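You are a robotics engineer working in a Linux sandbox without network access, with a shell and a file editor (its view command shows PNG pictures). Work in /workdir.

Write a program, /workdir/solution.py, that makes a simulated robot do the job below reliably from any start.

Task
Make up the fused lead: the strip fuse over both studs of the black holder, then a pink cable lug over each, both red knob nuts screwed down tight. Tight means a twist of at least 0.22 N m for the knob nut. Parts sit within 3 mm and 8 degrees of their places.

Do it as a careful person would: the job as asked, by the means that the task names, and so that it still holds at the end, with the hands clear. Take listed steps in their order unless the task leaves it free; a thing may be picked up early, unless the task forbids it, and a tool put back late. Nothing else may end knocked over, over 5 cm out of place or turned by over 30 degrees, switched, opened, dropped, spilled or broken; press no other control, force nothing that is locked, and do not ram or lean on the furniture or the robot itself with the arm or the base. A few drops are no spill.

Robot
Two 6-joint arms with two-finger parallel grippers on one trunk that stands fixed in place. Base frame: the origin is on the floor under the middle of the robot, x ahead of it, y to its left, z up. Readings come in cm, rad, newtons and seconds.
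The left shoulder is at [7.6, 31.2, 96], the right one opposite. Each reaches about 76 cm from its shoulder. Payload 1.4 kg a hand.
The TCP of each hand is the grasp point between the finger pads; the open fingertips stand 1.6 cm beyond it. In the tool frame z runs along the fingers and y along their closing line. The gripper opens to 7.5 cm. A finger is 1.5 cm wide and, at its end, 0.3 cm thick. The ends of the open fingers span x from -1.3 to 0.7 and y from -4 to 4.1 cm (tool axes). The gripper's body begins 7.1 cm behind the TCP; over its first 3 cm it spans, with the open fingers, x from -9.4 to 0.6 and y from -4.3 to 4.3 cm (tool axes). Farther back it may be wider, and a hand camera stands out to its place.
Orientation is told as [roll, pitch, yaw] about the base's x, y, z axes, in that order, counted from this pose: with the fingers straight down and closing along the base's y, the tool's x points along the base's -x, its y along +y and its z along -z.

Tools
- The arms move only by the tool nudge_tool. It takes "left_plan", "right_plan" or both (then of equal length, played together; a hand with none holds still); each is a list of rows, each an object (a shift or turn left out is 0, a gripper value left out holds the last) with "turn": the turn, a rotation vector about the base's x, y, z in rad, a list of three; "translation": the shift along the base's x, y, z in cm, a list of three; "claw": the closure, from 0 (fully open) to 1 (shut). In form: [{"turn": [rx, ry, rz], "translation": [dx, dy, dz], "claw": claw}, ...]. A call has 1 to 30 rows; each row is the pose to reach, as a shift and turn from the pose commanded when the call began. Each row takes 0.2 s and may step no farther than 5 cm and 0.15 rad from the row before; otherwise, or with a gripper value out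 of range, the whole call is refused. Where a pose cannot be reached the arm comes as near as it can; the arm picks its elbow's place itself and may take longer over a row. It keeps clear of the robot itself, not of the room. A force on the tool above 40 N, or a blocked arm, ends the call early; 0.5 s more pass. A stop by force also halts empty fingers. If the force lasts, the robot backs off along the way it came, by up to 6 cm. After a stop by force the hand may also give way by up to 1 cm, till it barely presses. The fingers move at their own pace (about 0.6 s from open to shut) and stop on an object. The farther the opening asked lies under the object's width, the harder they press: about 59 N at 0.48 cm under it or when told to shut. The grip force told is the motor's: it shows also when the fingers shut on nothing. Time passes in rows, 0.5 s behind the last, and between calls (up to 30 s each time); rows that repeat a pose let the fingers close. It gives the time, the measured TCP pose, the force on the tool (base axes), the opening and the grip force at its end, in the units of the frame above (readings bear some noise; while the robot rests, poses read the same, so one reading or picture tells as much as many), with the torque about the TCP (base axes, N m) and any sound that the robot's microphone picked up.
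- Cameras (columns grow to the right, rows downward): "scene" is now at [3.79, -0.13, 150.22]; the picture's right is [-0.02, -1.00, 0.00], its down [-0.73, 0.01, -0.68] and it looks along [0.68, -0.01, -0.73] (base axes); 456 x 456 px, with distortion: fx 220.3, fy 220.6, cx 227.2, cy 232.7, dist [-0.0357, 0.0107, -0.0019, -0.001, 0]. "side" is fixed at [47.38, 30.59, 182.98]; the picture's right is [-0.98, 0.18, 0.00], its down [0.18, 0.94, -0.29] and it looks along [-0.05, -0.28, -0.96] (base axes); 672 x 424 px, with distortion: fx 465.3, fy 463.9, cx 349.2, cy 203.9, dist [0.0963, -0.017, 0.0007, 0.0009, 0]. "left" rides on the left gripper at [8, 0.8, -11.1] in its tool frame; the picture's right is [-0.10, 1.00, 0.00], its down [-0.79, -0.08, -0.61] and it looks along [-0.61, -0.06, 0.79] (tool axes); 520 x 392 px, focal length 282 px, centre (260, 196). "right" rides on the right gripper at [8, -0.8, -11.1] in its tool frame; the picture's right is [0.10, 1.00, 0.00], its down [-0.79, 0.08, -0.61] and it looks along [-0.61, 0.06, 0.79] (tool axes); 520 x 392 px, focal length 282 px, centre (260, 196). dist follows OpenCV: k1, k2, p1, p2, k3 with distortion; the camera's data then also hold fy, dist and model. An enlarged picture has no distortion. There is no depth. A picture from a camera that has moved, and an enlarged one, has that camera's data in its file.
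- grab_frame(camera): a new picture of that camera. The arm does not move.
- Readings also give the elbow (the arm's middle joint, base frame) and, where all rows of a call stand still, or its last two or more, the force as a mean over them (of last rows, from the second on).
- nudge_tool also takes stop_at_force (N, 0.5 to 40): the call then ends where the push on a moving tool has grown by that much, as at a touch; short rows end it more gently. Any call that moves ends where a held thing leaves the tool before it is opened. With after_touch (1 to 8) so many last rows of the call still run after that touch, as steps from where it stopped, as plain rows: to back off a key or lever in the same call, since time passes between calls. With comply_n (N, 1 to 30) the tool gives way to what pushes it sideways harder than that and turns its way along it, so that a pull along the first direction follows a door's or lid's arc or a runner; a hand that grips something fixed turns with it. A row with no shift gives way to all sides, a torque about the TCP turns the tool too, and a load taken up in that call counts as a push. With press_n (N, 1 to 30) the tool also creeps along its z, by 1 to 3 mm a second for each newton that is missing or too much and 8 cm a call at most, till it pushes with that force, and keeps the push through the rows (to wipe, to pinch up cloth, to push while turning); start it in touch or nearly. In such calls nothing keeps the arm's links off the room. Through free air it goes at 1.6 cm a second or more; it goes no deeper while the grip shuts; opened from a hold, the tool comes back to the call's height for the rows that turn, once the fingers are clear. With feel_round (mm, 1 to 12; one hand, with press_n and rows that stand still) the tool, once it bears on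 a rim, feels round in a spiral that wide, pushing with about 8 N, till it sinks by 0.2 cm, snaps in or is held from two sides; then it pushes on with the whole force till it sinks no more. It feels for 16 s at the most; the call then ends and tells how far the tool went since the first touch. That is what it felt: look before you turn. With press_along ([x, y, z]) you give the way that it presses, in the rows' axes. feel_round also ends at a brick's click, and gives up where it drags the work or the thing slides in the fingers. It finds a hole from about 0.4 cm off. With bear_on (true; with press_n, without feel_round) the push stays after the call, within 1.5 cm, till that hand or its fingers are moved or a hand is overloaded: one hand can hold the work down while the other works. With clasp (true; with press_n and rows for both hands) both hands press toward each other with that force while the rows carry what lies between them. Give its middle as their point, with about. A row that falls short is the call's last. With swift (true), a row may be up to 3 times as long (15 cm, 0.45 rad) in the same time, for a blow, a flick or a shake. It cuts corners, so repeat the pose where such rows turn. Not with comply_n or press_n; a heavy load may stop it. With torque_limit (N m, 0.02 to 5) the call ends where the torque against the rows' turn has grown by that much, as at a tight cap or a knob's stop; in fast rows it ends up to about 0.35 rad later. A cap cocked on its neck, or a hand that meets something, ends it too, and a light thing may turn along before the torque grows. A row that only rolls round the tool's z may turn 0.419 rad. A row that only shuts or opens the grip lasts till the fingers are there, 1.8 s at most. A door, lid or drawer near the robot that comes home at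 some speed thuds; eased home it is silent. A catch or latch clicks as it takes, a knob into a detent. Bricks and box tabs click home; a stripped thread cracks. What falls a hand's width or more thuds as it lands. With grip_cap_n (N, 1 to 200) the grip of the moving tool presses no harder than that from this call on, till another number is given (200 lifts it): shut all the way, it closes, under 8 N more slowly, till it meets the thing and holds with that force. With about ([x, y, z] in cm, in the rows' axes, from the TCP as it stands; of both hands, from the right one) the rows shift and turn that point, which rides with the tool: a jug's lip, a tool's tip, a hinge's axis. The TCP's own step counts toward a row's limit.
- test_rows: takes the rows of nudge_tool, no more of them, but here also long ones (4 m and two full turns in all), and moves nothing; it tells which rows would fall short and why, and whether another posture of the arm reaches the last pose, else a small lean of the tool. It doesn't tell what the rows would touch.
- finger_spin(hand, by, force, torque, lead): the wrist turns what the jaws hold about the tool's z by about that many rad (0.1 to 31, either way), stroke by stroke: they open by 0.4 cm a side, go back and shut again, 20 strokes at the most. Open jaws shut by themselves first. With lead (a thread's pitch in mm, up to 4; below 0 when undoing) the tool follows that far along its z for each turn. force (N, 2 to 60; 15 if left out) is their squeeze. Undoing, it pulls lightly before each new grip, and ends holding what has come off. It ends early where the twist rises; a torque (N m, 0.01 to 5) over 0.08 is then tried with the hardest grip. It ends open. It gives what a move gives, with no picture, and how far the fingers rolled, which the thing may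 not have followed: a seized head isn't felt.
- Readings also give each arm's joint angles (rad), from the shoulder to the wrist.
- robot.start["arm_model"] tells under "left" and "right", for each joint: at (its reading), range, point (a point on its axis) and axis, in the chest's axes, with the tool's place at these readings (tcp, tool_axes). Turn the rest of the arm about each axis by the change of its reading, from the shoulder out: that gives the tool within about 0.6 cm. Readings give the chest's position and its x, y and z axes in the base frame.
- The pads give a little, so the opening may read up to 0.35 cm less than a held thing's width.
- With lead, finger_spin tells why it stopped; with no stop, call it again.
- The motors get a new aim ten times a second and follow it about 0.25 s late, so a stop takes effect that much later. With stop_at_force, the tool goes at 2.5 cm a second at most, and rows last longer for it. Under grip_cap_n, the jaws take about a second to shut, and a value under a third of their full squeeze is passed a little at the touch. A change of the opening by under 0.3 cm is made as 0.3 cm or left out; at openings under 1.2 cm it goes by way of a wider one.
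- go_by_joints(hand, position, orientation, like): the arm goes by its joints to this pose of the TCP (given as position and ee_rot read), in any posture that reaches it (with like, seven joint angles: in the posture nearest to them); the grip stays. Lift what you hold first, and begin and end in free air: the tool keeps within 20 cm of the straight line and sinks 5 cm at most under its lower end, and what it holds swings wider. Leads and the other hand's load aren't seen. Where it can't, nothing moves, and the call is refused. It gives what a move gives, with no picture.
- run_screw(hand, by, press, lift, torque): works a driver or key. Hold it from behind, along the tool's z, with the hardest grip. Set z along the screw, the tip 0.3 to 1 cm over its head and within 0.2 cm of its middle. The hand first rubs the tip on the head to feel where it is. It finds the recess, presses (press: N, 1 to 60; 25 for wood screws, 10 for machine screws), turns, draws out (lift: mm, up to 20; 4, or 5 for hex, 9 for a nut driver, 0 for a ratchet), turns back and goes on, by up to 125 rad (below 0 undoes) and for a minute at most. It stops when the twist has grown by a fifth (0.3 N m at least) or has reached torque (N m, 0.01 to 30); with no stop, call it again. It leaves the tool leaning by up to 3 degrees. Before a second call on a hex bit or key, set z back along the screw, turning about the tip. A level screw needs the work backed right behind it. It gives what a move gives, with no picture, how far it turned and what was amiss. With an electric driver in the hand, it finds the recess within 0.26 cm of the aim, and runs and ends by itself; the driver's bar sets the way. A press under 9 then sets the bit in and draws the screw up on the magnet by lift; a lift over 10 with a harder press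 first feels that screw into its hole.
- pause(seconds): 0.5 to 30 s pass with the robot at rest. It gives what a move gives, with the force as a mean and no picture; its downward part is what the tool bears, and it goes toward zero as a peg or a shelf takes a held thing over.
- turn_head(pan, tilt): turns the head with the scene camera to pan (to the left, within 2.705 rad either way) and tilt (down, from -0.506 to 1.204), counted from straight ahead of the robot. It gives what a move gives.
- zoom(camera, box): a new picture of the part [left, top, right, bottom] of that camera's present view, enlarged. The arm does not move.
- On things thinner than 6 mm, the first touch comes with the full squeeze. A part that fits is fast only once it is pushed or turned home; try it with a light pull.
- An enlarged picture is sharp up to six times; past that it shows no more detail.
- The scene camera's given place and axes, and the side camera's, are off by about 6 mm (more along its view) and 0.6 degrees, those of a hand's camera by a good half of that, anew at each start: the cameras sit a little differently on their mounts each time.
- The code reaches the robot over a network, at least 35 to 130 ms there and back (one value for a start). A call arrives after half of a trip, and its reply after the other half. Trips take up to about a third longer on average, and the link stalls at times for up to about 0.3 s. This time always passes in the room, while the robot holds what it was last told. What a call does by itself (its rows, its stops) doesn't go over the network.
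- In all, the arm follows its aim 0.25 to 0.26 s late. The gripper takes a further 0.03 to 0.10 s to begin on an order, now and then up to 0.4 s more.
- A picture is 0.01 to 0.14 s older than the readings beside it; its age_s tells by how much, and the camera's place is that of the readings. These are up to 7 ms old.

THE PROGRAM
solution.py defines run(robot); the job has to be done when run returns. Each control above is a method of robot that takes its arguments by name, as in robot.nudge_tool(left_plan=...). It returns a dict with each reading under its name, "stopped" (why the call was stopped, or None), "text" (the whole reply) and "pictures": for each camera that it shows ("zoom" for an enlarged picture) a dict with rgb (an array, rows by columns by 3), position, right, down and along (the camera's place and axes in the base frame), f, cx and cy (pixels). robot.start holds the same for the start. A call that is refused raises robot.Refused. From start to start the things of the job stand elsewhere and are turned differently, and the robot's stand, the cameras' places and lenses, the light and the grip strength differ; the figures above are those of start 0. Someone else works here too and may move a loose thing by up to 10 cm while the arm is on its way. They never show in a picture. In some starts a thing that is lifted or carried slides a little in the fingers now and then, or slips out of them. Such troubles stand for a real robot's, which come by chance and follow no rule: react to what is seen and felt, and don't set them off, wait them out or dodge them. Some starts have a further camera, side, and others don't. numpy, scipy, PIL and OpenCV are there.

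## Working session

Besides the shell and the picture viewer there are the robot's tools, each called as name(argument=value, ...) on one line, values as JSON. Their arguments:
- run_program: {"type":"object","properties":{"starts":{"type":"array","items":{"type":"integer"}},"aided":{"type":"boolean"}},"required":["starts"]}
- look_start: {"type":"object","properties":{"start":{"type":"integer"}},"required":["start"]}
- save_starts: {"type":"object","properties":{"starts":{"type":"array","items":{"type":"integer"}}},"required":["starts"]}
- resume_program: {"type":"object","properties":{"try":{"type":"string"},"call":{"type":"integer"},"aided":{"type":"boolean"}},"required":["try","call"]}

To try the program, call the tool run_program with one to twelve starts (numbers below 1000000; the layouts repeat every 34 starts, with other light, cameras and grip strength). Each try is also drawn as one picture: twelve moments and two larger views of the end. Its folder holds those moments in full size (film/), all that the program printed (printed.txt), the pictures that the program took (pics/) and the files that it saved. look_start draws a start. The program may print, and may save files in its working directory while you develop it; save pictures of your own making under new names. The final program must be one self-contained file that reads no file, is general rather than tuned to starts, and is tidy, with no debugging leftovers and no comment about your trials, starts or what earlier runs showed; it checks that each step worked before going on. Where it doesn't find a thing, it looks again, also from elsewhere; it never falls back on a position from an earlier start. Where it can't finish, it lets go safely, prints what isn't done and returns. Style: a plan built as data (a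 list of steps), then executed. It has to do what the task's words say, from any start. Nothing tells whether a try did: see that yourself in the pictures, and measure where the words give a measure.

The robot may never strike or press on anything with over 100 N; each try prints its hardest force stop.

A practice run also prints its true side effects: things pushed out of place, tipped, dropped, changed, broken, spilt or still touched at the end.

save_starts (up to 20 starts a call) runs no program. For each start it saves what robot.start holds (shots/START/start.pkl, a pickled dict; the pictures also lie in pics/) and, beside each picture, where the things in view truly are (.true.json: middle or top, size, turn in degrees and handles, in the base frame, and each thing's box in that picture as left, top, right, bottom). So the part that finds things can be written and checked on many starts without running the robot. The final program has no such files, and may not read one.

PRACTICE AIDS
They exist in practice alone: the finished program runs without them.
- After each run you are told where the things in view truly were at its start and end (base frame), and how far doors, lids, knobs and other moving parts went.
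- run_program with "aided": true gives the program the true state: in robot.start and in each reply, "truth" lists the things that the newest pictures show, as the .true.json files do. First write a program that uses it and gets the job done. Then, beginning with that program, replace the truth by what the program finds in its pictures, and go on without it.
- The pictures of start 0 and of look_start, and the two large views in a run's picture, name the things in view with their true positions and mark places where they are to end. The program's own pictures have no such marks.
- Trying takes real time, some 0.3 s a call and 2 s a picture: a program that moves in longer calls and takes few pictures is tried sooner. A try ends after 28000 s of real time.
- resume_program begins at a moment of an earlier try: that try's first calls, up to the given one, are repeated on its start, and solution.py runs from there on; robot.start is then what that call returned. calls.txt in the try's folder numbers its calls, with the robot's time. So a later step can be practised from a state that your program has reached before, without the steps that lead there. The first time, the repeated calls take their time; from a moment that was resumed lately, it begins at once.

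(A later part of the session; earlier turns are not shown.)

```bash
cd /workdir && cat src/40_arm.py dev/log.py
```

```text
# ---------------------------------------------------------------- the arms

DOWN = np.diag([-1.0, 1.0, -1.0])        # the tool's axes at roll = pitch = yaw = 0
BASES = {"left": np.array([6.0, 30.0, 96.0]), "right": np.array([6.0, -30.0, 96.0])}
SHOULDER, UPPER_ARM, FOREARM, WRIST = 2.0, 26.4, math.hypot(24.5, 6.0), 7.4
ELBOW_BEND = math.atan2(6.0, 24.5)
TCP_FROM_WRIST = np.array([4.4, 0.0, 16.63])
JOINT_LOW = np.array([-2.58, -1.536, ELBOW_BEND + 0.15, -1.536, -1.536, -2.059])
JOINT_HIGH = np.array([2.58, 2.059, 3.054, 1.536, 1.536, 2.059])
FRICTION = np.array([0.0065, 0.025, 0.015, 0.015, 0.012, 0.012])    # how far each joint trails its command
FULL_GAP = 7.5
CARRY_LEVEL = 92.0


def forward(hand, q):
    """The tool pose at these joint angles: base, shoulder, elbow and the wrist's pitch, lean and roll."""
    base, shoulder, elbow, pitch, lean, roll = q
    links = np.array([shoulder, shoulder + elbow - ELBOW_BEND, shoulder + elbow + pitch])
    lengths = np.array([UPPER_ARM, FOREARM, WRIST])
    wrist = rot(base * Z) @ (SHOULDER + lengths @ np.sin(links), 0, lengths @ np.cos(links))
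    R = rot(base * Z) @ rot((links[2] - math.pi) * Y) @ rot(lean * X) @ rot(roll * Z) @ DOWN
    return pose(R, BASES[hand] + wrist + R @ TCP_FROM_WRIST)


def joints(hand, T):
    """The joint angles for one tool pose or many; beyond its reach the arm comes out stretched."""
    R = T[..., :3, :3]
    wrist = T[..., :3, 3] - R @ TCP_FROM_WRIST - BASES[hand]
    base = np.arctan2(wrist[..., 1], wrist[..., 0])
    c, s, M = np.cos(base)[..., None], np.sin(base)[..., None], R @ DOWN
    out, across = c * M[..., 0, :] + s * M[..., 1, :], c * M[..., 1, :] - s * M[..., 0, :]
    slope = np.arctan2(out[..., 2], M[..., 2, 2])
    r = np.hypot(wrist[..., 0], wrist[..., 1]) - SHOULDER + WRIST * np.sin(slope)
    z = wrist[..., 2] + WRIST * np.cos(slope)
    fold = np.clip((r * r + z * z - UPPER_ARM ** 2 - FOREARM ** 2) / (2 * UPPER_ARM * FOREARM), -1, 1)
    bend = np.arccos(fold)
    shoulder = np.arctan2(r, z) - np.arctan2(FOREARM * np.sin(bend), UPPER_ARM + FOREARM * fold)
    elbow = bend + ELBOW_BEND
    return np.stack([base, shoulder, elbow, slope + math.pi - shoulder - elbow,
                     np.arcsin(np.clip(-across[..., 2], -1, 1)), np.arctan2(across[..., 0], across[..., 1])], -1)


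def room(q):
    """How far the joints are from their nearest limit."""
    return np.minimum(q - JOINT_LOW, JOINT_HIGH - q).min(-1)


def claw_for(gap):
    return float(np.clip(1 - gap / FULL_GAP, 0, 1))


def camera_pose(picture):
    u, _, vt = np.linalg.svd(np.c_[picture["right"], picture["down"], picture["along"]])
    return pose(u @ vt, picture["position"])


class Trouble(Exception):
    """A step did not go as it should."""


class Link:
    """The robot, and the latest readings of its arms."""

    def __init__(self, robot):
        self.robot, self.latest = robot, robot.start

    def call(self, control, **arguments):
        try:
            reply = getattr(self.robot, control)(**arguments)
        except self.robot.Refused as refusal:
            raise Trouble(f"{control} was refused: {refusal}") from refusal
        if "left_position" in reply:
            self.latest = reply
        return reply


class Arm:
    """One arm. Goals are true poses; readings and commands differ from them by slant and offset."""

    def __init__(self, link, hand):
        self.link, self.hand = link, hand
        self.slant, self.offset = np.zeros(3), np.zeros(3)
        self.aim = self.reading
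        self.picture = link.robot.start["pictures"][hand]
        self.mount = inv(self.reading) @ camera_pose(self.picture)
        self.lag = np.zeros(6)
        self.failures = []    # tool poses at which something went wrong
        self.side = 1 if hand == "left" else -1
        self.parked = pose(rot(1.25 * self.side * Z) @ DOWN, (15, 57 * self.side, 102))

    def sensor(self, name):
        return np.array(self.link.latest[f"{self.hand}_{name}"], float)

    @property
    def reading(self):
        return pose(Rotation.from_euler("xyz", self.sensor("ee_rot")).as_matrix() @ DOWN, self.sensor("position"))

    @property
    def gap(self):
        return float(self.sensor("finger_gap"))

    @property
    def tool(self):
        return self.as_true(self.reading)

    @property
    def aimed(self):
        return self.as_true(self.aim)

    @property
    def holds(self):
        return self.gap > 0.4 and self.sensor("gripper_force") > 5

    def misgivings(self, tools):
        """A cost for poses that are like one that failed."""
        return sum(1.5 * (np.linalg.norm(tools[:, :3, 3] - T[:3, 3], axis=1) < 2.5)
                   * (np.sum(tools[:, :3, :3] * T[:3, :3], (1, 2)) > 2.9) for T in self.failures)

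    def as_true(self, read):
        return pose(rot(self.slant) @ read[:3, :3], read[:3, 3] + self.offset)

    def as_read(self, goal):
        read = goal.copy()
        read[..., :3, :3] = rot(-self.slant) @ goal[..., :3, :3]
        read[..., :3, 3] -= self.offset
        return read

    def joints_for(self, goal):
        return joints(self.hand, self.as_read(goal))

    def way_in(self, tool):
        """The way down that keeps what lies between the jaws between them; it slants in under the robot's plate."""
        near = np.clip((PLATE_EDGE + 6.5 + self.offset[0] - tool[..., 0, 3:]) / 4, 0, 1)
        way, closing = -Z - 0.8 * near * X, tool[..., :3, 1]
        return unit(way - np.sum(way * closing, -1, keepdims=True) * closing)

    def backed_off(self, tool, distance):
        backed = tool.copy()
        backed[..., :3, 3] -= distance * self.way_in(tool)
        return backed

    def correct(self, tool):
        """Takes this for the true pose of the tool at the present reading."""
        self.slant = rotvec(tool[:3, :3] @ self.reading[:3, :3].T)
        self.offset = tool[:3, 3] - self.reading[:3, 3]

    def play(self, path, gap=None, **options):
        """Commands one set of joint angles after the other, a row each."""
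        aims = [forward(self.hand, np.clip(q, JOINT_LOW + 0.01, JOINT_HIGH - 0.01)) for q in path]
        for first in range(0, len(aims), 30):
            batch = aims[first:first + 30]
            rows = [{"translation": (T[:3, 3] - self.aim[:3, 3]).tolist(),
                     "turn": rotvec(T[:3, :3] @ self.aim[:3, :3].T).tolist(),
                     **({} if gap is None else {"claw": claw_for(gap)})} for T in batch]
            reply = self.link.call("nudge_tool", **{f"{self.hand}_plan": rows}, **options)
            self.aim = batch[-1]
            short = [key for key in reply if "out of reach" in key]
            if reply["stopped"] or short:
                self.aim = self.reading
                raise Trouble(f"the {self.hand} arm was stopped: {reply['stopped'] or short[0]}")

    def between(self, first, last, step, angle):
        """Joint angles from first to last, so that the tool steps no farther than step and angle."""
        for count in itertools.count(max(1, int(np.abs(last - first).max() / (2 * angle)))):
            path = np.linspace(first, last, count + 1)
            poses = [forward(self.hand, q) for q in path]
            if np.all(np.array([gap_between(*pair) for pair in zip(poses, poses[1:])]) < (step, angle)):
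                return list(path[1:])

    def through(self, stations, step=3.5, angle=0.13, wait=0, rest=1, **options):
        """Passes through sets of joint angles, standing still for some rows before and after."""
        path = [joints(self.hand, self.aim)] * (1 + wait)
        for q in stations:
            path += self.between(path[-1], q, step, angle)
        self.play(path[1:] + path[-1:] * rest, **options)

    def raised(self, T, level):
        """Joint angles for a pose lifted to a level, and drawn in as far as the arm needs."""
        T = shift(max(0.0, level - T[2, 3]) * Z) @ T
        inward = unit((BASES[self.hand] - T[:3, 3]) * (1, 1, 0))
        options = self.joints_for(np.array([shift(d * inward) @ T for d in np.arange(0, 12, 0.5)]))
        return np.clip(options[np.argmax(options[:, 2] > JOINT_LOW[2] + 0.08)], JOINT_LOW + 0.02, JOINT_HIGH - 0.02)

    def travel(self, goal, level=CARRY_LEVEL, **options):
        """Goes up to a level, across, and down to a pose."""
        distance, angle = gap_between(self.aimed, goal)
        stations = []
        if distance > 4 or angle > 0.3:
            for q in np.linspace(self.raised(self.aimed, level), self.raised(goal, level), 7):
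                stations.append(self.raised(self.as_true(forward(self.hand, q)), level))
        self.through(stations + [self.raised(goal, 0)], **options)

    def park(self):
        """Stands the hand aside, out of the scene camera's way."""
        if gap_between(self.aim, self.parked)[0] > 1:
            self.travel(self.as_true(self.parked), 96)

    def resync(self):
        """Parks by the joints, which makes the commanded pose known again after a stop."""
        self.link.call("go_by_joints", hand=self.hand, position=self.parked[:3, 3].tolist(),
                       orientation=rotvec(self.parked[:3, :3] @ DOWN).tolist())
        self.aim, self.lag = self.parked, np.zeros(6)

    def slide(self, motion, step=0.5, **options):
        """Applies a motion, given in true coordinates, to the commanded pose along a straight way."""
        start = self.aimed
        end = motion @ start
        count = 1 + int(gap_between(start, end)[0] / 2)
        self.through([self.raised(blend(start, end, (i + 1) / count), 0) for i in range(count)], step, **options)

    def withdraw(self, distance, **options):
        self.slide(shift(-distance * self.way_in(self.aimed)), 0.9, **options)

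    def follow(self, tools, gap=None, **options):
        """Passes through tool poses, making up for the joints' friction; the jaws move before that."""
        path = self.joints_for(np.array(tools))
        path += FRICTION * np.clip(np.gradient(path, axis=0) / 0.004, -1, 1)
        self.through(list(path), angle=0.145, rest=2, wait=0 if gap is None else 2, gap=gap, **options)

    def orbit(self, tool, centre, first, last, **options):
        """Takes a tool pose round a vertical axis from one angle to another."""
        angles = np.linspace(first, last, 2 + int(abs(last - first) / 0.12))
        self.follow([turn(a * Z, centre) @ tool for a in angles], **options)

    def settle(self, goal, way=-Z, tolerance=0.08, tries=3):
        """Arrives at a pose along a way, every joint from a known side, so that friction repeats."""
        wanted = self.joints_for(goal)
        run_up = self.joints_for(shift(-1.8 * way) @ goal) - wanted
        sides = np.where(np.abs(run_up) > FRICTION, -np.sign(run_up), -1)
        run_up = -sides * np.maximum(np.abs(run_up), 2.5 * FRICTION)
        for _ in range(tries):
            command = wanted + sides * FRICTION + self.lag
            self.through([command + run_up], rest=2)
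            self.play(list(np.linspace(command + run_up, command, 7)[1:]) + [command] * 2)
            self.lag = self.lag + 0.8 * np.clip(wanted - joints(self.hand, self.reading), -0.03, 0.03)
            miss = self.tool[:3, 3] - goal[:3, 3]
            if norm(miss - 0.7 * way * (miss @ way)) < tolerance:
                break

    def set_gap(self, gap, rows=5, **options):
        self.play([joints(self.hand, self.aim)] * rows, gap, **options)

    def look(self, point=None, radius=None):
        """A picture of the hand's camera, enlarged round a point if one is given."""
        camera = self.tool @ self.mount
        if point is None:
            view = View(self.link.call("grab_frame", camera=self.hand)["pictures"][self.hand], camera)
        else:
            box = box_round(View(self.picture, camera), point, radius)
            view = View(self.link.call("zoom", camera=self.hand, box=box)["pictures"]["zoom"], camera)
        view.cover.append((fingers_shape(self.gap), self.tool))
        return view


class Head:
    """The scene camera."""

    def __init__(self, link):
        self.link, self.whole = link, None

    def aim(self, tilt):
        self.link.call("turn_head", pan=0.0, tilt=tilt)
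        picture = self.link.call("grab_frame", camera="scene")["pictures"]["scene"]
        self.whole = View(picture, camera_pose(picture))

    def look(self, point, radius):
        box = box_round(self.whole, np.asarray(point, float), radius)
        picture = self.link.call("zoom", camera="scene", box=box)["pictures"]["zoom"]
        view = View(picture, camera_pose(picture))
        view.cover.append((ROBOT_PLATE, np.eye(4)))
        return view


def box_round(view, point, radius):
    """The part of a picture, in the picture's proportions, that shows a ball round a point."""
    half = view.size / view.size.min() * radius * view.scale(point)
    half = np.clip(half, view.size / 12, view.size / 2)
    middle = np.clip(view.project(point), half, view.size - half)
    return [int(round(v)) for v in (*(middle - half), *(middle + half))]


# ---- DEV ONLY: logging round the real program
import pickle, time, functools, traceback
np.set_printoptions(precision=2,suppress=True,linewidth=200)
DBG={'n':0,'calls':0,'depth':0,'t':0.0,'truth':{},'snap':True}
LOGF=open('log.txt','w')
def log(*a):
    print(f"{DBG['calls']:4d} {DBG['t']:6.0f} "+'  '*DBG['depth']+' '.join(str(x) for x in a),file=LOGF,flush=True)
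def p6(T): return f"{T[:3,3]} y{heading(T[:3,0])/DEG:.0f} t{tilt_of(T)/DEG:.0f}"
def ptool(T): return f"{T[:3,3]} lean{angle_between(T[:3,2],-Z)/DEG:.0f} side{math.asin(T[2,1])/DEG:.0f} x{heading(-T[:3,0])/DEG:.0f}{'cam' if T[2,0]<0 else 'body'}"
def snap(name,view,items=()):
    DBG['n']+=1
    if DBG['snap']:
        im=view.rgb[...,::-1].copy()
        for sh,T in items:
            for p in contour(sh,T,view)[2]: cv2.circle(im,tuple(int(round(v*16)) for v in p),8,(0,255,0),-1,cv2.LINE_AA,4)
        cv2.imwrite(f"d{DBG['n']:03d}_{name}.jpg",im,[cv2.IMWRITE_JPEG_QUALITY,85])
        pickle.dump(dict(png=cv2.imencode('.jpg',view.rgb,[cv2.IMWRITE_JPEG_QUALITY,98,cv2.IMWRITE_JPEG_SAMPLING_FACTOR,cv2.IMWRITE_JPEG_SAMPLING_FACTOR_444])[1],f=view.f,cx=view.middle[0]+.5,cy=view.middle[1]+.5,camera=view.camera,poses=[i[1] for i in items],
             cover=[({id(HOLDER):'HOLDER',id(FUSE):'FUSE',id(LUG):'LUG',id(NUT):'NUT',id(ROBOT_PLATE):'ROBOT_PLATE'}.get(id(c[0]),getattr(c[0],'gap',None)),c[1]) for c in view.cover]),open(f"d{DBG['n']:03d}_{name}.pkl",'wb'))
    return f"d{DBG['n']:03d}"
_fs=fingers_shape
def fingers_shape(gap):
    s=_fs(gap); s.gap=gap; return s
def things(reply):
    t=reply.get('truth')
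    if isinstance(t,dict):
        t=[x for v in t.values() for x in (v['things'] if isinstance(v,dict) else v if isinstance(v,list) else [])]
    return t or []
NAMES={'strip fuse':'F','crimped ring lug':'L','knob nut':'N','strip fuse holder':'H'}
def truth(link):
    if 'truth' not in link.robot.start: return
    seen=[]
    for t in things(link.latest_any):
        if t['name'] in NAMES:
            s=f"{NAMES[t['name']]}{t['centre']}y{t['yaw']:.0f}t{t['tilt']}".replace(' ','')
            if s not in seen: seen.append(s)
    log('truth',*seen)
_call=Link.call
def _counted(self,control,**k):
    DBG['calls']+=1
    try: r=_call(self,control,**k)
    except Trouble as t: log('REFUSED',t); raise
    DBG['t']=r.get('time',DBG['t']); DBG['link']=self
    if things(r): self.latest_any=r
    if r.get('stopped') or any('out of reach' in key for key in r): log('STOP',control,r['stopped'],[ (key,r[key]) for key in r if 'out of reach' in key])
    if 'sound' in r['text'].lower() or 'thud' in r['text']: log('SOUND',[l for l in r['text'].splitlines() if 'sound' in l.lower() or 'thud' in l])
    return r
Link.call=_counted; Link.latest_any={}
def traced(owner,name,before=None,after=None):
    f=owner.get(name) if isinstance(owner,dict) else getattr(owner,name,None)
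    if f is None: return
    @functools.wraps(f)
    def g(*a,**k):
        if before: log(name,before(*a,**k)); DBG['depth']+=1
        try: r=f(*a,**k)
        except Trouble as t:
            if not getattr(t,'logged',0): log('TROUBLE in',name,':',t); t.logged=1
            raise
        finally:
            if before: DBG['depth']-=1
        if after:
            s=after(r,*a,**k)
            if s is not None: log(name,'->',s)
        return r
    if isinstance(owner,dict): owner[name]=g
    else: setattr(owner,name,g)
G=globals()
def ppart(p): return 'None' if p is None else f"{p.kind.name} {p6(p.pose)} tr{p.trust:.2f}"
def pmove(m): return 'None' if not m else f"{m.part.kind.name} {m.arm.hand} from {ptool(m.part.pose@m.grip)} {'FIT' if m.fits else 'REST'} {ptool(m.goal@m.grip)} c{m.cost:.1f}"
traced(G,'best_fit',after=lambda r,kind,patch,*a,**k: None if DBG.get('quiet') else snap(kind.name,patch.view,[(kind.shape,r.pose)])+' '+ppart(r)+err(r))
traced(G,'find_holder',after=lambda r,view,guess,doubt: snap('holder',view,[(HOLDER,r.pose)])+f" m{r.match:.2f} shown{r.shown:.0f} d{r.pose[:3,3]-guess[:3,3]} {np.degrees(rotvec(r.pose@inv(guess)))}")
_identify=identify
def identify(kind,view,pixel,ground,guesses=(),finalists=4):
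    DBG['quiet']=finalists<4
    try: return _identify(kind,view,pixel,ground,guesses,finalists)
    finally: DBG['quiet']=False
traced(Scene,'calibrate',lambda s,a:a.hand,lambda r,s,a:f"slant{np.degrees(a.slant)} off{a.offset} mount{a.mount[:3,3]}")
traced(Scene,'locate_holder',after=lambda r,s:p6(s.holder))
def _sv(r,s,*a):
    truth(s.link); return f"loose {[p.kind.name for p in s.loose]} seated {[(k.name,sd) for k,sd in s.seated]}"
traced(Scene,'survey',lambda s,*a:'',_sv)
traced(Scene,'search',lambda s,k,*a:k.name)
def _cs(r,s,a,k,side,*x,**kw):
    truth(s.link); return f"{np.array(s.off_seat(r,side))}" if r else None
traced(Scene,'check_seat',lambda s,a,k,side,*x,**kw:f"{k.name} {side}",_cs)
traced(Scene,'off_seat',after=lambda r,*a:np.array(r) if DBG['depth']>1 else None)
traced(Job,'next_move',after=lambda r,*a:pmove(r[0] if isinstance(r,tuple) else r))
traced(G,'approach',lambda s,m:pmove(m),lambda r,*a:r)
traced(G,'pick',lambda *a:'',lambda r,*a:f"gap {r.arm.gap} f {r.arm.sensor('gripper_force')}")
CENTRE={'fuse':(0,0,.55),'lug':(1.78,0,.64),'nut':(0,0,1.2)}
def err(part):
    link=DBG['link']; sc=DBG.get('scene'); c=apply(part.pose,CENTRE[part.kind.name])
    for t in things(link.latest_any)+things(link.robot.start):
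        if t['name']=='strip fuse holder': DBG['off']=np.r_[sc.holder[:2,3]-t['centre'][:2],0]
    ts=[t for t in things(link.latest_any) if NAMES.get(t['name'])==part.kind.name[0].upper()]
    if not ts or 'off' not in DBG: return ''
    t=min(ts,key=lambda t:norm(c-DBG['off']-t['centre']))
    return f" ERR{c-DBG['off']-t['centre']} true y{t['yaw']:.0f} t{t['tilt']}"
traced(Load,'measure',after=lambda r,l,*a,**k:f"gap {l.arm.gap} slip {apply(l.grip@l.held,l.kind.core)-l.kind.core} {np.degrees(rotvec(l.grip@l.held))}")
traced(Load,'release',lambda l,*a:''); traced(Load,'lay_down',lambda l,*a:'')
traced(G,'line_up',lambda *a:''); traced(G,'put_on',lambda *a:'')
traced(Arm,'settle',after=lambda r,a,goal,*x,**k:f"{a.hand} miss {a.tool[:3,3]-goal[:3,3]} {gap_between(a.tool,goal)[1]/DEG:.1f}")
traced(Screwing,'choose_grip',after=lambda r,*a:f"{r[0].hand} {ptool(r[1])}")
traced(Screwing,'begin',lambda *a:''); traced(Screwing,'loosen',lambda s,n:n)
def _tk(r,s,first,last,sq=None):
    s.tw=getattr(s,'tw',[])+[f"{r:.2f}"]; s.gg=s.arm.gap
    if last>first: return f"back {r} gap{s.arm.gap}"
traced(Screwing,'turn_knob',after=_tk)
def _st(r,s,n):
    t=' '.join(s.tw[-n:]) if not r else ' '.join(s.tw[-6:]); return f"{'TIGHT' if r else ''} gap{s.gg} tw {t} h{s.height:.2f} drift{s.drift}"
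traced(Screwing,'stroke',after=_st)
traced(Scene,'swing',after=lambda r,s,side:f"{side} {r/DEG:.1f}")
traced(Scene,'inspect',lambda s,k,side:k.name)
traced(G,'swing_lug',lambda s,side,a:f"{a/DEG:.0f}")
traced(Arm,'follow',after=lambda r,a,tools,gap=None,**k:f"{a.hand} {ptool(tools[0])} .. {ptool(tools[-1])} miss {a.tool[:3,3]-tools[-1][:3,3]} gap{a.gap}" if gap and gap<2 else None)
for n in('prepare','fit','tighten','straighten','clear_hands','check'): traced(Job,n,lambda j,*a,**k:[getattr(x,'name',x) for x in a])
def _register():
    import sys,types
    m=sys.modules['devmod']=types.ModuleType('devmod')
    for k,v in list(globals().items()):
        if isinstance(v,type) and ('run_path' in v.__module__ or v.__module__ in('devmod',__name__)):
            v.__module__='devmod'; setattr(m,k,v)
SHARED={'FUSES':FUSES,'LUGS':LUGS,'NUTS':NUTS}
class _P(pickle.Pickler):
    def persistent_id(self,o): return next((k for k,v in SHARED.items() if v is o),None)
class _U(pickle.Unpickler):
    def persistent_load(self,k): return SHARED[k]
def ckpt(job):
    _register(); link=job.scene.link; SHARED['robot']=link.robot
    _P(open(f"ckpt_{DBG['calls']}.pkl",'wb')).dump(job); log('CKPT')
def unckpt(path,robot):
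    _register(); SHARED['robot']=robot; return _U(open(path,'rb')).load()
RESUME=None
def _step(f):
    def g(job,*a,**k):
        DBG['scene']=job.scene; ckpt(job); return f(job,*a,**k)
    return g
for n in('fit','tighten','straighten'): setattr(Job,n,_step(getattr(Job,n)))
import dataclasses
PLAN=[dataclasses.replace(s,action=getattr(Job,s.action.__name__)) for s in PLAN]
_run=run
def run(robot):
    t0=time.time()
    if RESUME:
        job=unckpt(f"/workdir/runs/{RESUME[0]}/ckpt_{RESUME[1]}.pkl",robot); DBG['calls']=RESUME[1]; G['Job']=lambda robot:job
    try: _run(robot)
    finally:
        if 'truth' in robot.start and 'link' in DBG: truth(DBG['link'])
        print(f"[calls {DBG['calls']} time {DBG['t']:.0f} real {time.time()-t0:.0f}]")
```

```bash
cd /workdir && wc -l runs/026_start*/log.txt && head -c 5000 runs/026_start58/log.txt
```

```text
  1041 runs/026_start58/log.txt
   877 runs/026_start68/log.txt
   361 runs/026_start73/log.txt
   959 runs/026_start74/log.txt
  3238 total
   0      0 prepare []
   0      0   clear_hands []
   9     12   locate_holder -> [44.49  1.43 79.4 ] y0 t0
   9     12   calibrate left
  13     22     find_holder -> d001 m0.59 shown107 d[-1.8   0.35  0.14] [ 0.6  -1.69 -0.49]
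  13     22   calibrate -> slant[-0.6   1.69  0.49] off[ 2.13 -0.23 -0.13] mount[  7.68   0.85 -10.12]
  14     29   calibrate right
  18     38     find_holder -> d002 m0.65 shown116 d[-2.21  1.33  0.26] [ 1.57 -0.83 -0.59]
  18     38   calibrate -> slant[-1.57  0.83  0.59] off[ 2.42 -1.01 -0.16] mount[  7.58  -0.53 -10.96]
  19     46 CKPT
  19     46 fit ['fuse', 0]
  19     46   survey 
  22     46     best_fit -> d003 fuse [ 46.4  -17.87  80.56] y-1 t4 tr0.94 ERR[-0.13 -0.28  0.21] true y-90 t0
  23     46     best_fit -> d004 lug [38.63  0.71 79.36] y90 t0 tr1.04 ERR[-0.07  0.06 -0.02] true y90 t0
  24     46     best_fit -> d005 lug [ 33.18 -17.82  79.35] y30 t1 tr1.01 ERR[-0.18 -0.17 -0.  ] true y30 t0
  25     46     best_fit -> d006 nut [41.15 20.13 79.53] y18 t3 tr0.94 ERR[-0.18  0.16  0.13] true y-43 t0
  26     46     best_fit -> d007 nut [28.75  4.75 79.58] y32 t3 tr0.83 ERR[-0.4   0.02  0.18] true y32 t0
  26     46   truth F[44.5,-17.0,80.9]y-90t0 L[36.7,3.0,80.0]y90t0 L[32.9,-16.2,80.0]y30t0 N[39.3,20.5,80.6]y-43t0 N[27.1,5.3,80.6]y32t0
  26     46   survey -> loose ['fuse', 'lug', 'lug', 'nut', 'nut'] seated []
  26     46   next_move -> fuse right from [ 46.28 -18.02  82.45] lean8 side-3 x89cam FIT [44.5   1.21 83.54] lean10 side0 x90cam c1.0
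  26     46   approach fuse right from [ 46.28 -18.02  82.45] lean8 side-3 x89cam FIT [44.5   1.21 83.54] lean10 side0 x90cam c1.0
  28     56     best_fit -> d008 fuse [ 46.77 -17.71  80.3 ] y-0 t1 tr0.87 ERR[ 0.27 -0.13 -0.05] true y-90 t0
  28     56   approach -> True
  28     56   pick 
  32     64     settle -> right miss [ 0.11 -0.06 -0.06] 0.1
  33     64     best_fit -> d009 fuse [ 46.9  -17.98  80.38] y-1 t1 tr0.62 ERR[ 0.41 -0.41  0.03] true y-90 t0
  37     71     settle -> right miss [-0.03 -0.04 -0.1 ] 0.2
  38     73   pick -> gap 2.21 f 59.7
  40     75   best_fit -> d010 fuse [ 45.79 -18.4   82.81] y-1 t4 tr0.63 ERR[ 0.43 -0.42 -0.04] true y-90 t3
  40     75   best_fit -> d011 fuse [ 45.79 -18.41  82.81] y-1 t4 tr0.63 ERR[ 0.43 -0.42 -0.04] true y-90 t3
  40     75   measure -> gap 2.21 slip [ 0.01  0.04 -0.03] [ 0.09  0.35 -0.05]
  40     75   put_on 
  41     79     line_up 
  47     90       settle -> right miss [0.11 0.08 0.12] 0.5
  48     90       find_holder -> d012 m0.57 shown63 d[ 0.21 -0.16  0.17] [ 0.26  0.86 -0.5 ]
  48     90       best_fit -> d013 fuse [44.32  1.68 84.86] y0 t2 tr0.65 ERR[ 0.01 -0.05  0.11] true y-90 t2
  48     90       best_fit -> d014 fuse [44.32  1.68 84.86] y0 t2 tr0.65 ERR[ 0.01 -0.05  0.11] true y-90 t2
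  48     90       measure -> gap 2.21 slip [ 0.    0.02 -0.  ] [-0.27 -0.4  -0.01]
  54    100       settle -> right miss [-0.04  0.01 -0.09] 0.3
  55    100       find_holder -> d015 m0.56 shown66 d[-0.01 -0.03  0.02] [-0.28 -0.03  0.05]
  55    100       best_fit -> d016 fuse [44.47  1.43 83.78] y0 t1 tr0.66 ERR[-0.03 -0.11  0.13] true y-90 t1
  55    100       best_fit -> d017 fuse [44.47  1.43 83.78] y0 t1 tr0.65 ERR[-0.03 -0.11  0.13] true y-90 t1
  55    100       measure -> gap 2.21 slip [ 0.01 -0.01  0.02] [ 0.07 -0.34 -0.03]
  55    100       off_seat -> [0.03 2.17]
  57    104     find_holder -> d018 m0.52 shown69 d[ 0.01  0.07 -0.09] [-0.07 -0.17 -0.04]
  57    104     best_fit -> d019 fuse [44.56  1.34 81.93] y-0 t1 tr0.66 ERR[ 0.07 -0.11  0.18] true y-90 t2
  57    104     best_fit -> d020 fuse [44.56  1.34 81.93] y-0 t1 tr0.66 ERR[ 0.07 -0.11  0.18] true y-90 t2
  57    104     measure -> gap 2.21 slip [0.01 0.01 0.05] [-0.23  0.2  -0.05]
  57    104     off_seat -> [0.13 0.33]
  57    104     release 
  60    110   check_seat fuse 0
  61    110     find_holder -> d021 m0.52 shown75 d[-0.02  0.32 -0.03] [-1.73  0.11  0.09]
  61    110     best_fit -> d022 fuse [44.56  0.88 81.9 ] y-0 t1 tr0.81 ERR[-0.03 -0.56  0.25] true y-90 t0
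  61    110     off_seat -> [0.56 0.3 ]
  61    110     TROUBLE in check_seat : the fuse is not on its seat
  61    110 clear_hands []
  66    121 CKPT
  66    121 fit ['fuse', 0]
  66    121   survey 
  69    121     best_fit -> d023 fuse [44.35  1.39 82.04] y-1 t4 tr0.96 ERR[-0.28 -0.04  0.39] true y-90 t0
  70    121     best_fit -> d024 lug [38.63  0.71 79.36] y90 t0 tr1.04 ERR[-0.07  0.06 -0.01] true y90 t0
  71    121     best_fit -> d025 lug [ 33.18 -17.82  79.35] y30 t1 tr1.01 ERR[-0.17 -0.17 -0.01] true y30 t0
  72    121     best_fit -> d026 nut [41.14 20.13 79.53] y17 t2 tr0.94 ERR[-0.18  0.15  0.12] true y-43 t0
  73    121     best_fit -> d027 nut [28.74  4.73 79.6 ] y31 t3 tr0.83 ERR[-0.41  0.02  0.19] true y32 t0
  73    121   truth F[42.6,2.0,82.2]y-90t0 L[36.7,3.0,80.0]y90t0 L[32.9,-16.2,80.0]y30t0 N[39.3,20.5,80.6]y-43t0 N[27.1,5.3,80.6]y32t0
  73    121   survey -> loose ['fuse', 'lug', 'lug', 'nut', 'nut'] seate
```

```bash
cd /workdir && awk '/tighten \[1\]/{f=1} f' runs/026_start74/log.txt | grep -v -E "find_holder|settle ->|off_seat|CKPT|choose_grip|survey|begin" | cut -c1-170 | awk '!/stroke -> +gap/ || (++n%6==0)' | head -150
```

```text
 359    610 tighten [1]
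 362    618   best_fit -> d135 lug [37.87 -5.36 82.31] y87 t7 tr0.81 ERR[ 0.14  0.07 -0.19] true y89 t8
 362    618   swing -> 1 -2.1
 365    626     check_seat nut 1
 366    626       best_fit -> d138 nut [37.95 -5.42 82.91] y61 t2 tr0.77 ERR[ 0.09 -0.05  0.01] true y2 t0
 366    626     truth F[37.5,-8.0,82.2]y-90t0 L[37.0,-12.8,82.9]y-105t9 L[37.5,-3.2,82.9]y89t8 N[37.5,-5.0,84.1]y2t0 N[37.5,-11.1,84.1]y164t0 H[37.5,-8.0,81.3]y-90t0
 366    626     check_seat -> [ 0.13 -0.06]
 389    692   stroke ->  gap2.72 tw 0.06 h0.59 drift[-0.08  0.05  0.12]
 401    740   stroke ->  gap2.75 tw 0.07 h0.46 drift[-0.04  0.04  0.08]
 401    740   check_seat nut 1
 402    740     best_fit -> d141 nut [37.8  -5.27 82.47] y11 t2 tr0.77 ERR[-0.    0.04 -0.23] true y10 t0
 402    740   truth F[37.5,-7.9,82.2]y-90t0 L[36.9,-12.7,82.9]y-106t9 L[39.0,-4.1,82.4]y30t14 N[37.5,-4.9,83.9]y10t0 N[37.5,-11.0,84.1]y164t0 H[37.5,-8.0,81.3]y-90t0
 402    740   check_seat -> [ 0.08 -0.5 ]
 412    780   check_seat nut 1
 413    780     best_fit -> d143 nut [37.87 -5.23 82.37] y13 t1 tr0.82 ERR[ 0.06  0.08 -0.23] true y73 t0
 413    780   truth F[37.5,-7.9,82.2]y-90t0 L[36.9,-12.7,82.9]y-107t9 L[39.2,-5.1,82.4]y-5t11 N[37.5,-4.9,83.8]y73t0 N[37.5,-11.0,84.1]y164t0 H[37.5,-8.0,81.3]y-90t0
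 413    780   check_seat -> [ 0.1 -0.6]
 418    793   stroke ->  gap2.75 tw 0.05 0.10 0.06 0.08 h0.15 drift[-0.17 -0.01  0.04]
 448    867   stroke ->  gap2.59 tw 0.09 0.13 0.22 0.20 h0.02 drift[-0.14  0.03  0.04]
 473    929   check_seat nut 1
 474    929     best_fit -> d145 nut [37.86 -5.26 82.11] y24 t0 tr0.80 ERR[ 0.04  0.02 -0.19] true y145 t0
 474    929   truth F[37.4,-8.0,82.2]y-90t0 L[36.6,-12.6,82.7]y-113t19 L[39.1,-5.5,82.5]y-21t5 N[37.5,-4.9,83.5]y145t0 N[37.5,-11.0,84.1]y164t0 H[37.5,-8.0,81.3]y-90t0
 474    929   check_seat -> [ 0.07 -0.86]
 479    942   stroke ->  gap2.59 tw 0.06 0.07 0.05 0.06 h-0.11 drift[-0.19  0.02  0.04]
 509   1016   stroke ->  gap2.59 tw 0.08 0.05 0.05 0.07 h-0.23 drift[-0.23  0.06  0.06]
 516   1033   stroke -> TIGHT gap2.56 tw 0.11 0.07 0.16 0.24 0.23 0.47 h-0.26 drift[-0.21  0.08  0.03]
 518   1037   check_seat nut 1
 519   1037     best_fit -> d147 nut [37.87 -5.48 82.32] y28 t1 tr0.79 ERR[ 0.05 -0.17  0.12] true y28 t0
 519   1037   truth F[37.4,-8.0,82.2]y-90t0 L[36.6,-12.5,82.7]y-116t19 L[39.1,-5.5,82.5]y-21t0 N[37.5,-4.9,83.4]y28t0 N[37.5,-11.0,84.1]y164t0 H[37.5,-8.0,81.3]y-90t0
 519   1037   check_seat -> [ 0.14 -0.65]
 519   1037 straighten [1]
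 521   1043   best_fit -> d148 lug [37.84 -5.32 81.97] y-21 t2 tr0.71 ERR[ 0.11 -0.1   0.05] true y-21 t0
 521   1043   swing -> 1 -110.5
 521   1043   loosen 1
 523   1050       check_seat nut 1
 524   1050         best_fit -> d151 nut [37.72 -5.23 82.27] y26 t1 tr0.83 ERR[-0.07  0.05  0.07] true y28 t0
 524   1050       truth F[37.4,-8.0,82.2]y-90t0 L[36.6,-12.5,82.7]y-116t19 L[39.1,-5.5,82.5]y-21t0 N[37.5,-4.9,83.4]y28t0 N[37.5,-11.0,84.1]y164t0 H[37.5,-8.0,81.3]y-90t0
 524   1050       check_seat -> [ 0.17 -0.7 ]
 536   1072     turn_knob -> back -0.08 gap2.62
 538   1076     check_seat nut 1
 539   1076       best_fit -> d154 nut [37.76 -5.41 82.25] y26 t0 tr0.81 ERR[-0.05 -0.03  0.05] true y89 t0
 539   1076     truth F[37.4,-8.1,82.2]y-90t0 L[36.6,-12.6,82.7]y-116t19 L[39.0,-5.5,82.5]y-21t0 N[37.5,-5.0,83.4]y89t0 N[37.5,-11.1,84.1]y165t0 H[37.5,-8.0,81.3]y-90t0
 539   1076     check_seat -> [ 0.12 -0.72]
 541   1082   best_fit -> d155 lug [37.85 -5.33 81.93] y-21 t1 tr0.74 ERR[ 0.2  -0.11  0.04] true y-21 t0
 541   1082   swing -> 1 -110.7
 541   1082   swing_lug 111
 548   1100     follow -> right [43.79 -7.78 83.23] lean10 side8 x-22cam .. [37.83  1.1  83.23] lean10 side-9 x90cam miss [ 0.14 -0.08 -0.03] gap1.22
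 553   1111   best_fit -> d157 lug [37.85 -5.36 81.93] y89 t0 tr0.82 ERR[0.06 0.11 0.06] true y90 t0
 553   1111   swing -> 1 -0.0
 553   1111 tighten [1]
 554   1111   best_fit -> d158 lug [37.85 -5.35 81.93] y89 t0 tr0.82 ERR[0.06 0.11 0.06] true y90 t0
 554   1111   swing -> 1 -0.0
 557   1119     check_seat nut 1
 558   1119       best_fit -> d161 nut [37.79 -5.25 82.27] y29 t1 tr0.82 ERR[-0.02  0.11  0.07] true y89 t0
 558   1119     truth F[37.4,-8.1,82.2]y-90t0 L[36.6,-12.6,82.7]y-116t19 L[37.5,-3.3,82.5]y90t0 N[37.5,-5.0,83.4]y89t0 N[37.5,-11.1,84.1]y165t0 H[37.5,-8.0,81.3]y-90t0
 558   1119     check_seat -> [ 0.1 -0.7]
 573   1146   stroke -> TIGHT gap2.66 tw 0.08 0.22 0.39 0.61 h0.05 drift[0. 0. 0.]
 575   1150   check_seat nut 1
 576   1150     best_fit -> d164 nut [37.88 -5.24 82.19] y-26 t1 tr0.83 ERR[ 0.04  0.04 -0.02] true y34 t0
 576   1150   truth F[37.4,-8.0,82.2]y-90t0 L[36.5,-12.5,82.7]y-117t19 L[37.6,-3.2,82.5]y89t0 N[37.5,-4.9,83.4]y34t0 N[37.5,-11.0,84.1]y164t0 H[37.5,-8.0,81.3]y-90t0
 576   1150   check_seat -> [ 0.09 -0.78]
 576   1150 straighten [1]
 579   1158   best_fit -> d165 lug [37.85 -5.35 81.9 ] y88 t0 tr0.83 ERR[0.   0.   0.05] true y89 t0
 579   1158   swing -> 1 -1.3
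 579   1158 tighten [-1]
 580   1158   best_fit -> d166 lug [ 37.77 -11.4   82.34] y-122 t8 tr0.83 ERR[-0.02 -0.09  0.02] true y-117 t19
 580   1158   swing -> -1 -31.3
 583   1166     check_seat nut -1
 584   1166       best_fit -> d169 nut [ 37.76 -11.5   82.91] y43 t2 tr0.79 ERR[-0.1  -0.1   0.01] true y164 t0
 584   1166     truth F[37.4,-8.0,82.2]y-90t0 L[36.5,-12.5,82.7]y-117t19 L[37.6,-3.2,82.5]y89t0 N[37.5,-4.9,83.4]y34t0 N[37.5,-11.0,84.1]y164t0 H[37.5,-8.0,81.3]y-90t0
 584   1166     check_seat -> [ 0.07 -0.06]
 603   1221   stroke ->  gap2.72 tw 0.07 h0.60 drift[-0.16 -0.09  0.02]
 615   1270   stroke ->  gap2.66 tw 0.05 h0.48 drift[-0.14 -0.1   0.03]
 617   1279   check_seat nut -1
 618   1279     best_fit -> d172 nut [ 37.74 -11.35  82.48] y59 t2 tr0.75 ERR[-0.11  0.06 -0.22] true y-180 t0
 618   1279   truth F[37.5,-8.0,82.2]y-90t0 L[36.0,-10.0,82.5]y142t13 L[37.6,-3.3,82.5]y89t0 N[37.5,-4.9,83.4]y34t0 N[37.5,-11.0,83.9]y-180t0 H[37.5,-8.0,81.3]y-90t0
 618   1279   check_seat -> [ 0.09 -0.49]
 628   1319   stroke ->  gap2.56 tw 0.06 h0.18 drift[-0.25 -0.01 -0.03]
 630   1327   check_seat nut -1
 631   1327     best_fit -> d174 nut [ 37.79 -11.36  82.37] y64 t2 tr0.73 ERR[-0.07  0.02 -0.13] true y-173 t0
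 631   1327   truth F[37.5,-8.0,82.2]y-90t0 L[36.1,-10.0,82.5]y142t10 L[37.6,-3.3,82.5]y89t0 N[37.5,-4.9,83.4]y35t0 N[37.5,-11.0,83.7]y-173t0 H[37.5,-8.0,81.3]y-90t0
 631   1327   check_seat -> [ 0.08 -0.6 ]
 656   1388   stroke ->  gap2.59 tw 0.09 0.07 0.10 0.06 h0.07 drift[-0.25 -0.07  0.03]
 686   1462   stroke ->  gap2.62 tw 0.07 0.04 0.05 0.06 h-0.06 drift[-0.31 -0.03  0.07]
 691   1474   check_seat nut -1
 692   1474     best_fit -> d176 nut [ 37.78 -11.39  82.13] y9 t1 tr0.76 ERR[-0.05 -0.   -0.17] true y-170 t0
 692   1474   truth F[37.5,-8.0,82.2]y-90t0 L[36.1,-10.1,82.5]y147t3 L[37.6,-3.2,82.5]y89t0 N[37.5,-4.9,83.4]y35t0 N[37.5,-11.0,83.5]y-170t0 H[37.5,-8.0,81.3]y-90t0
 692   1474   check_seat -> [ 0.04 -0.84]
 717   1536   stroke ->  gap2.59 tw 0.11 0.07 0.08 0.05 h-0.18 drift[-0.27  0.02  0.03]
 725   1554   stroke -> TIGHT gap2.56 tw 0.07 0.12 0.07 0.17 0.38 0.63 h-0.21 drift[-0.28  0.04  0.03]
 727   1558   check_seat nut -1
 728   1558     best_fit -> d178 nut [ 37.95 -11.24  81.61] y33 t3 tr0.52 ERR[ 0.16  0.1  -0.6 ] true y177 t0
 728   1558   truth F[37.4,-8.0,82.2]y-90t0 L[36.1,-10.1,82.5]y148t0 L[37.6,-3.2,82.5]y89t0 N[37.5,-4.9,83.4]y34t0 N[37.5,-11.0,83.4]y177t0 H[37.5,-8.0,81.3]y-90t0
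 728   1558   check_seat -> [ 0.27 -1.36]
 728   1558 straighten [-1]
 730   1564   best_fit -> d179 lug [ 37.77 -11.42  81.9 ] y147 t0 tr0.79 ERR[-0.14  0.02  0.04] true y148 t0
 730   1564   swing -> -1 -122.2
 730   1564   loosen 1
 732   1569       check_seat nut -1
 733   1569         best_fit -> d182 nut [ 37.78 -11.3   82.51] y55 t2 tr0.85 ERR[0.   0.1  0.31] true y177 t0
 733   1569       truth F[37.4,-8.0,82.2]y-90t0 L[36.1,-10.1,82.5]y148t0 L[37.6,-3.2,82.5]y89t0 N[37.5,-4.9,83.4]y34t0 N[37.5,-11.0,83.4]y177t0 H[37.5,-8.0,81.3]y-90t0
 733   1569       check_seat -> [ 0.13 -0.46]
 745   1592     TROUBLE in turn_knob : the fingers have lost the knob
 745   1592 clear_hands []
 750   1602 tighten [-1]
 751   1602   best_fit -> d184 lug [ 37.78 -11.43  82.09] y147 t3 tr0.76 ERR[-0.15  0.05  0.13] true y149 t0
 751   1602   swing -> -1 -122.5
 753   1608     check_seat nut -1
 754   1608       best_fit -> d187 nut [ 37.68 -11.51  82.31] y-3 t1 tr0.85 ERR[-0.13 -0.11  0.11] true y177 t0
 754   1608     truth F[37.5,-8.0,82.2]y-90t0 L[36.1,-10.1,82.5]y149t0 L[37.6,-3.2,82.5]y89t0 N[37.5,-4.9,83.4]y35t0 N[37.5,-11.0,83.4]y177t0 H[37.5,-8.0,81.3]y-90t0
 754   1608     check_seat -> [ 0.13 -0.66]
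 768   1633   stroke -> TIGHT gap2.56 tw 0.18 0.53 0.70 h0.09 drift[0. 0. 0.]
 770   1637   check_seat nut -1
 771   1637     best_fit -> d190 nut [ 37.65 -11.32  82.3 ] y39 t1 tr0.83 ERR[-0.15  0.08  0.1 ] true y160 t0
 771   1637   truth F[37.4,-8.0,82.2]y-90t0 L[36.1,-10.1,82.5]y148t0 L[37.6,-3.2,82.5]y89t0 N[37.5,-4.9,83.4]y35t0 N[37.5,-11.0,83.4]y160t0 H[37.5,-8.0,81.3]y-90t0
 771   1637   check_seat -> [ 0.17 -0.67]
 771   1637 straighten [-1]
 773   1642   best_fit -> d191 lug [ 37.77 -11.43  81.96] y147 t1 tr0.80 ERR[-0.15  0.03  0.07] true y148 t0
 773   1642   swing -> -1 -122.1
 773   1642   loosen 1
 775   1647       check_seat nut -1
 776   1647         best_fit -> d194 nut [ 37.74 -11.31  82.44] y39 t2 tr0.85 ERR[-0.05  0.09  0.24] true y160 t0
 776   1647       truth F[37.4,-8.0,82.2]y-90t0 L[36.1,-10.1,82.5]y148t0 L[37.6,-3.2,82.5]y89t0 N[37.5,-4.9,83.4]y35t0 N[37.5,-11.0,83.4]y160t0 H[37.5,-8.0,81.3]y-90t0
 776   1647       check_seat -> [ 0.12 -0.53]
 788   1669     turn_knob -> back -0.08 gap2.56
 790   1673     check_seat nut -1
 791   1673       best_fit -> d197 nut [ 37.7  -11.45  82.31] y-18 t1 tr0.83 ERR[-0.1  -0.06  0.11] true y-136 t0
 791   1673     truth F[37.4,-8.0,82.2]y-89t0 L[36.1,-10.2,82.5]y150t0 L[37.5,-3.3,82.5]y89t0 N[37.5,-4.9,83.4]y35t0 N[37.5,-11.0,83.4]y-136t0 H[37.5,-8.0,81.3]y-90t0
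 791   1673     check_seat -> [ 0.08 -0.66]
 793   1678   best_fit -> d198 lug [ 37.78 -11.43  81.97] y148 t1 tr0.80 ERR[-0.16  0.09  0.08] true y150 t0
 793   1678   swing -> -1 -121.0
 793   1678   swing_lug 121
 798   1694     follow -> right [32.25 -8.01 83.24] lean0 side-0 x-32body .. [ 37.69 -17.93  83.24] lean0 side0 x89body miss [-0.86  0.32 -0.4 ] gap1.28
 802   1703   best_fit -> d200 lug [ 37.78 -11.42  81.97] y-109 t1 tr0.83 ERR[-0.12  0.06  0.07] true y-107 t0
 802   1703   swing -> -1 -18.0
 802   1703   swing_lug 18
 807   1717     follow -> right [ 35.68 -17.58  83.24] lean0 side0 x71body .. [ 37.69 -17.93  83.24] lean0 side0 x89body miss [-0.67  0.09 -0.44] gap1.18
 811   1726   best_fit -> d202 lug [ 37.78 -11.42  81.97] y-103 t1 tr0.82 ERR[-0.04  0.01  0.07] true y-101 t0
 811   1726   swing -> -1 -12.3
 811   1726   swing_lug 12
 816   1739     follow -> right [ 36.3  -17.76  83.24] lean0 side0 x77body .. [ 37.69 -17.93  83.24] lean0 side0 x89body miss [-0.49  0.09 -0.33] gap1.18
 820   1749   best_fit -> d204 lug [ 37.78 -11.42  81.97] y-102 t1 tr0.82 ERR[-0.12  0.01  0.07] true y-100 t0
 820   1749   swing -> -1 -11.5
 820   1749   swing_lug 12
 825   1762     follow -> right [ 36.39 -17.78  83.24] lean0 side0 x78body .. [ 37.69 -17.93  83.24] lean0 side0 x89body miss [-0.47  0.13 -0.33] gap1.22
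 829   1772   best_fit -> d206 lug [ 37.77 -11.42  81.97] y-102 t1 tr0.81 ERR[-0.11  0.    0.07] true y-100 t0
 829   1772   swing -> -1 -11.1
 829   1772   swing_lug 11
 834   1785     follow -> right [ 36.44 -17.79  83.24] lean0 side0 x78body .. [ 37.69 -17.93  83.24] lean0 side0 x89body miss [-0.44  0.01 -0.31] gap1.22
 836   1788 tighten [-1]
```

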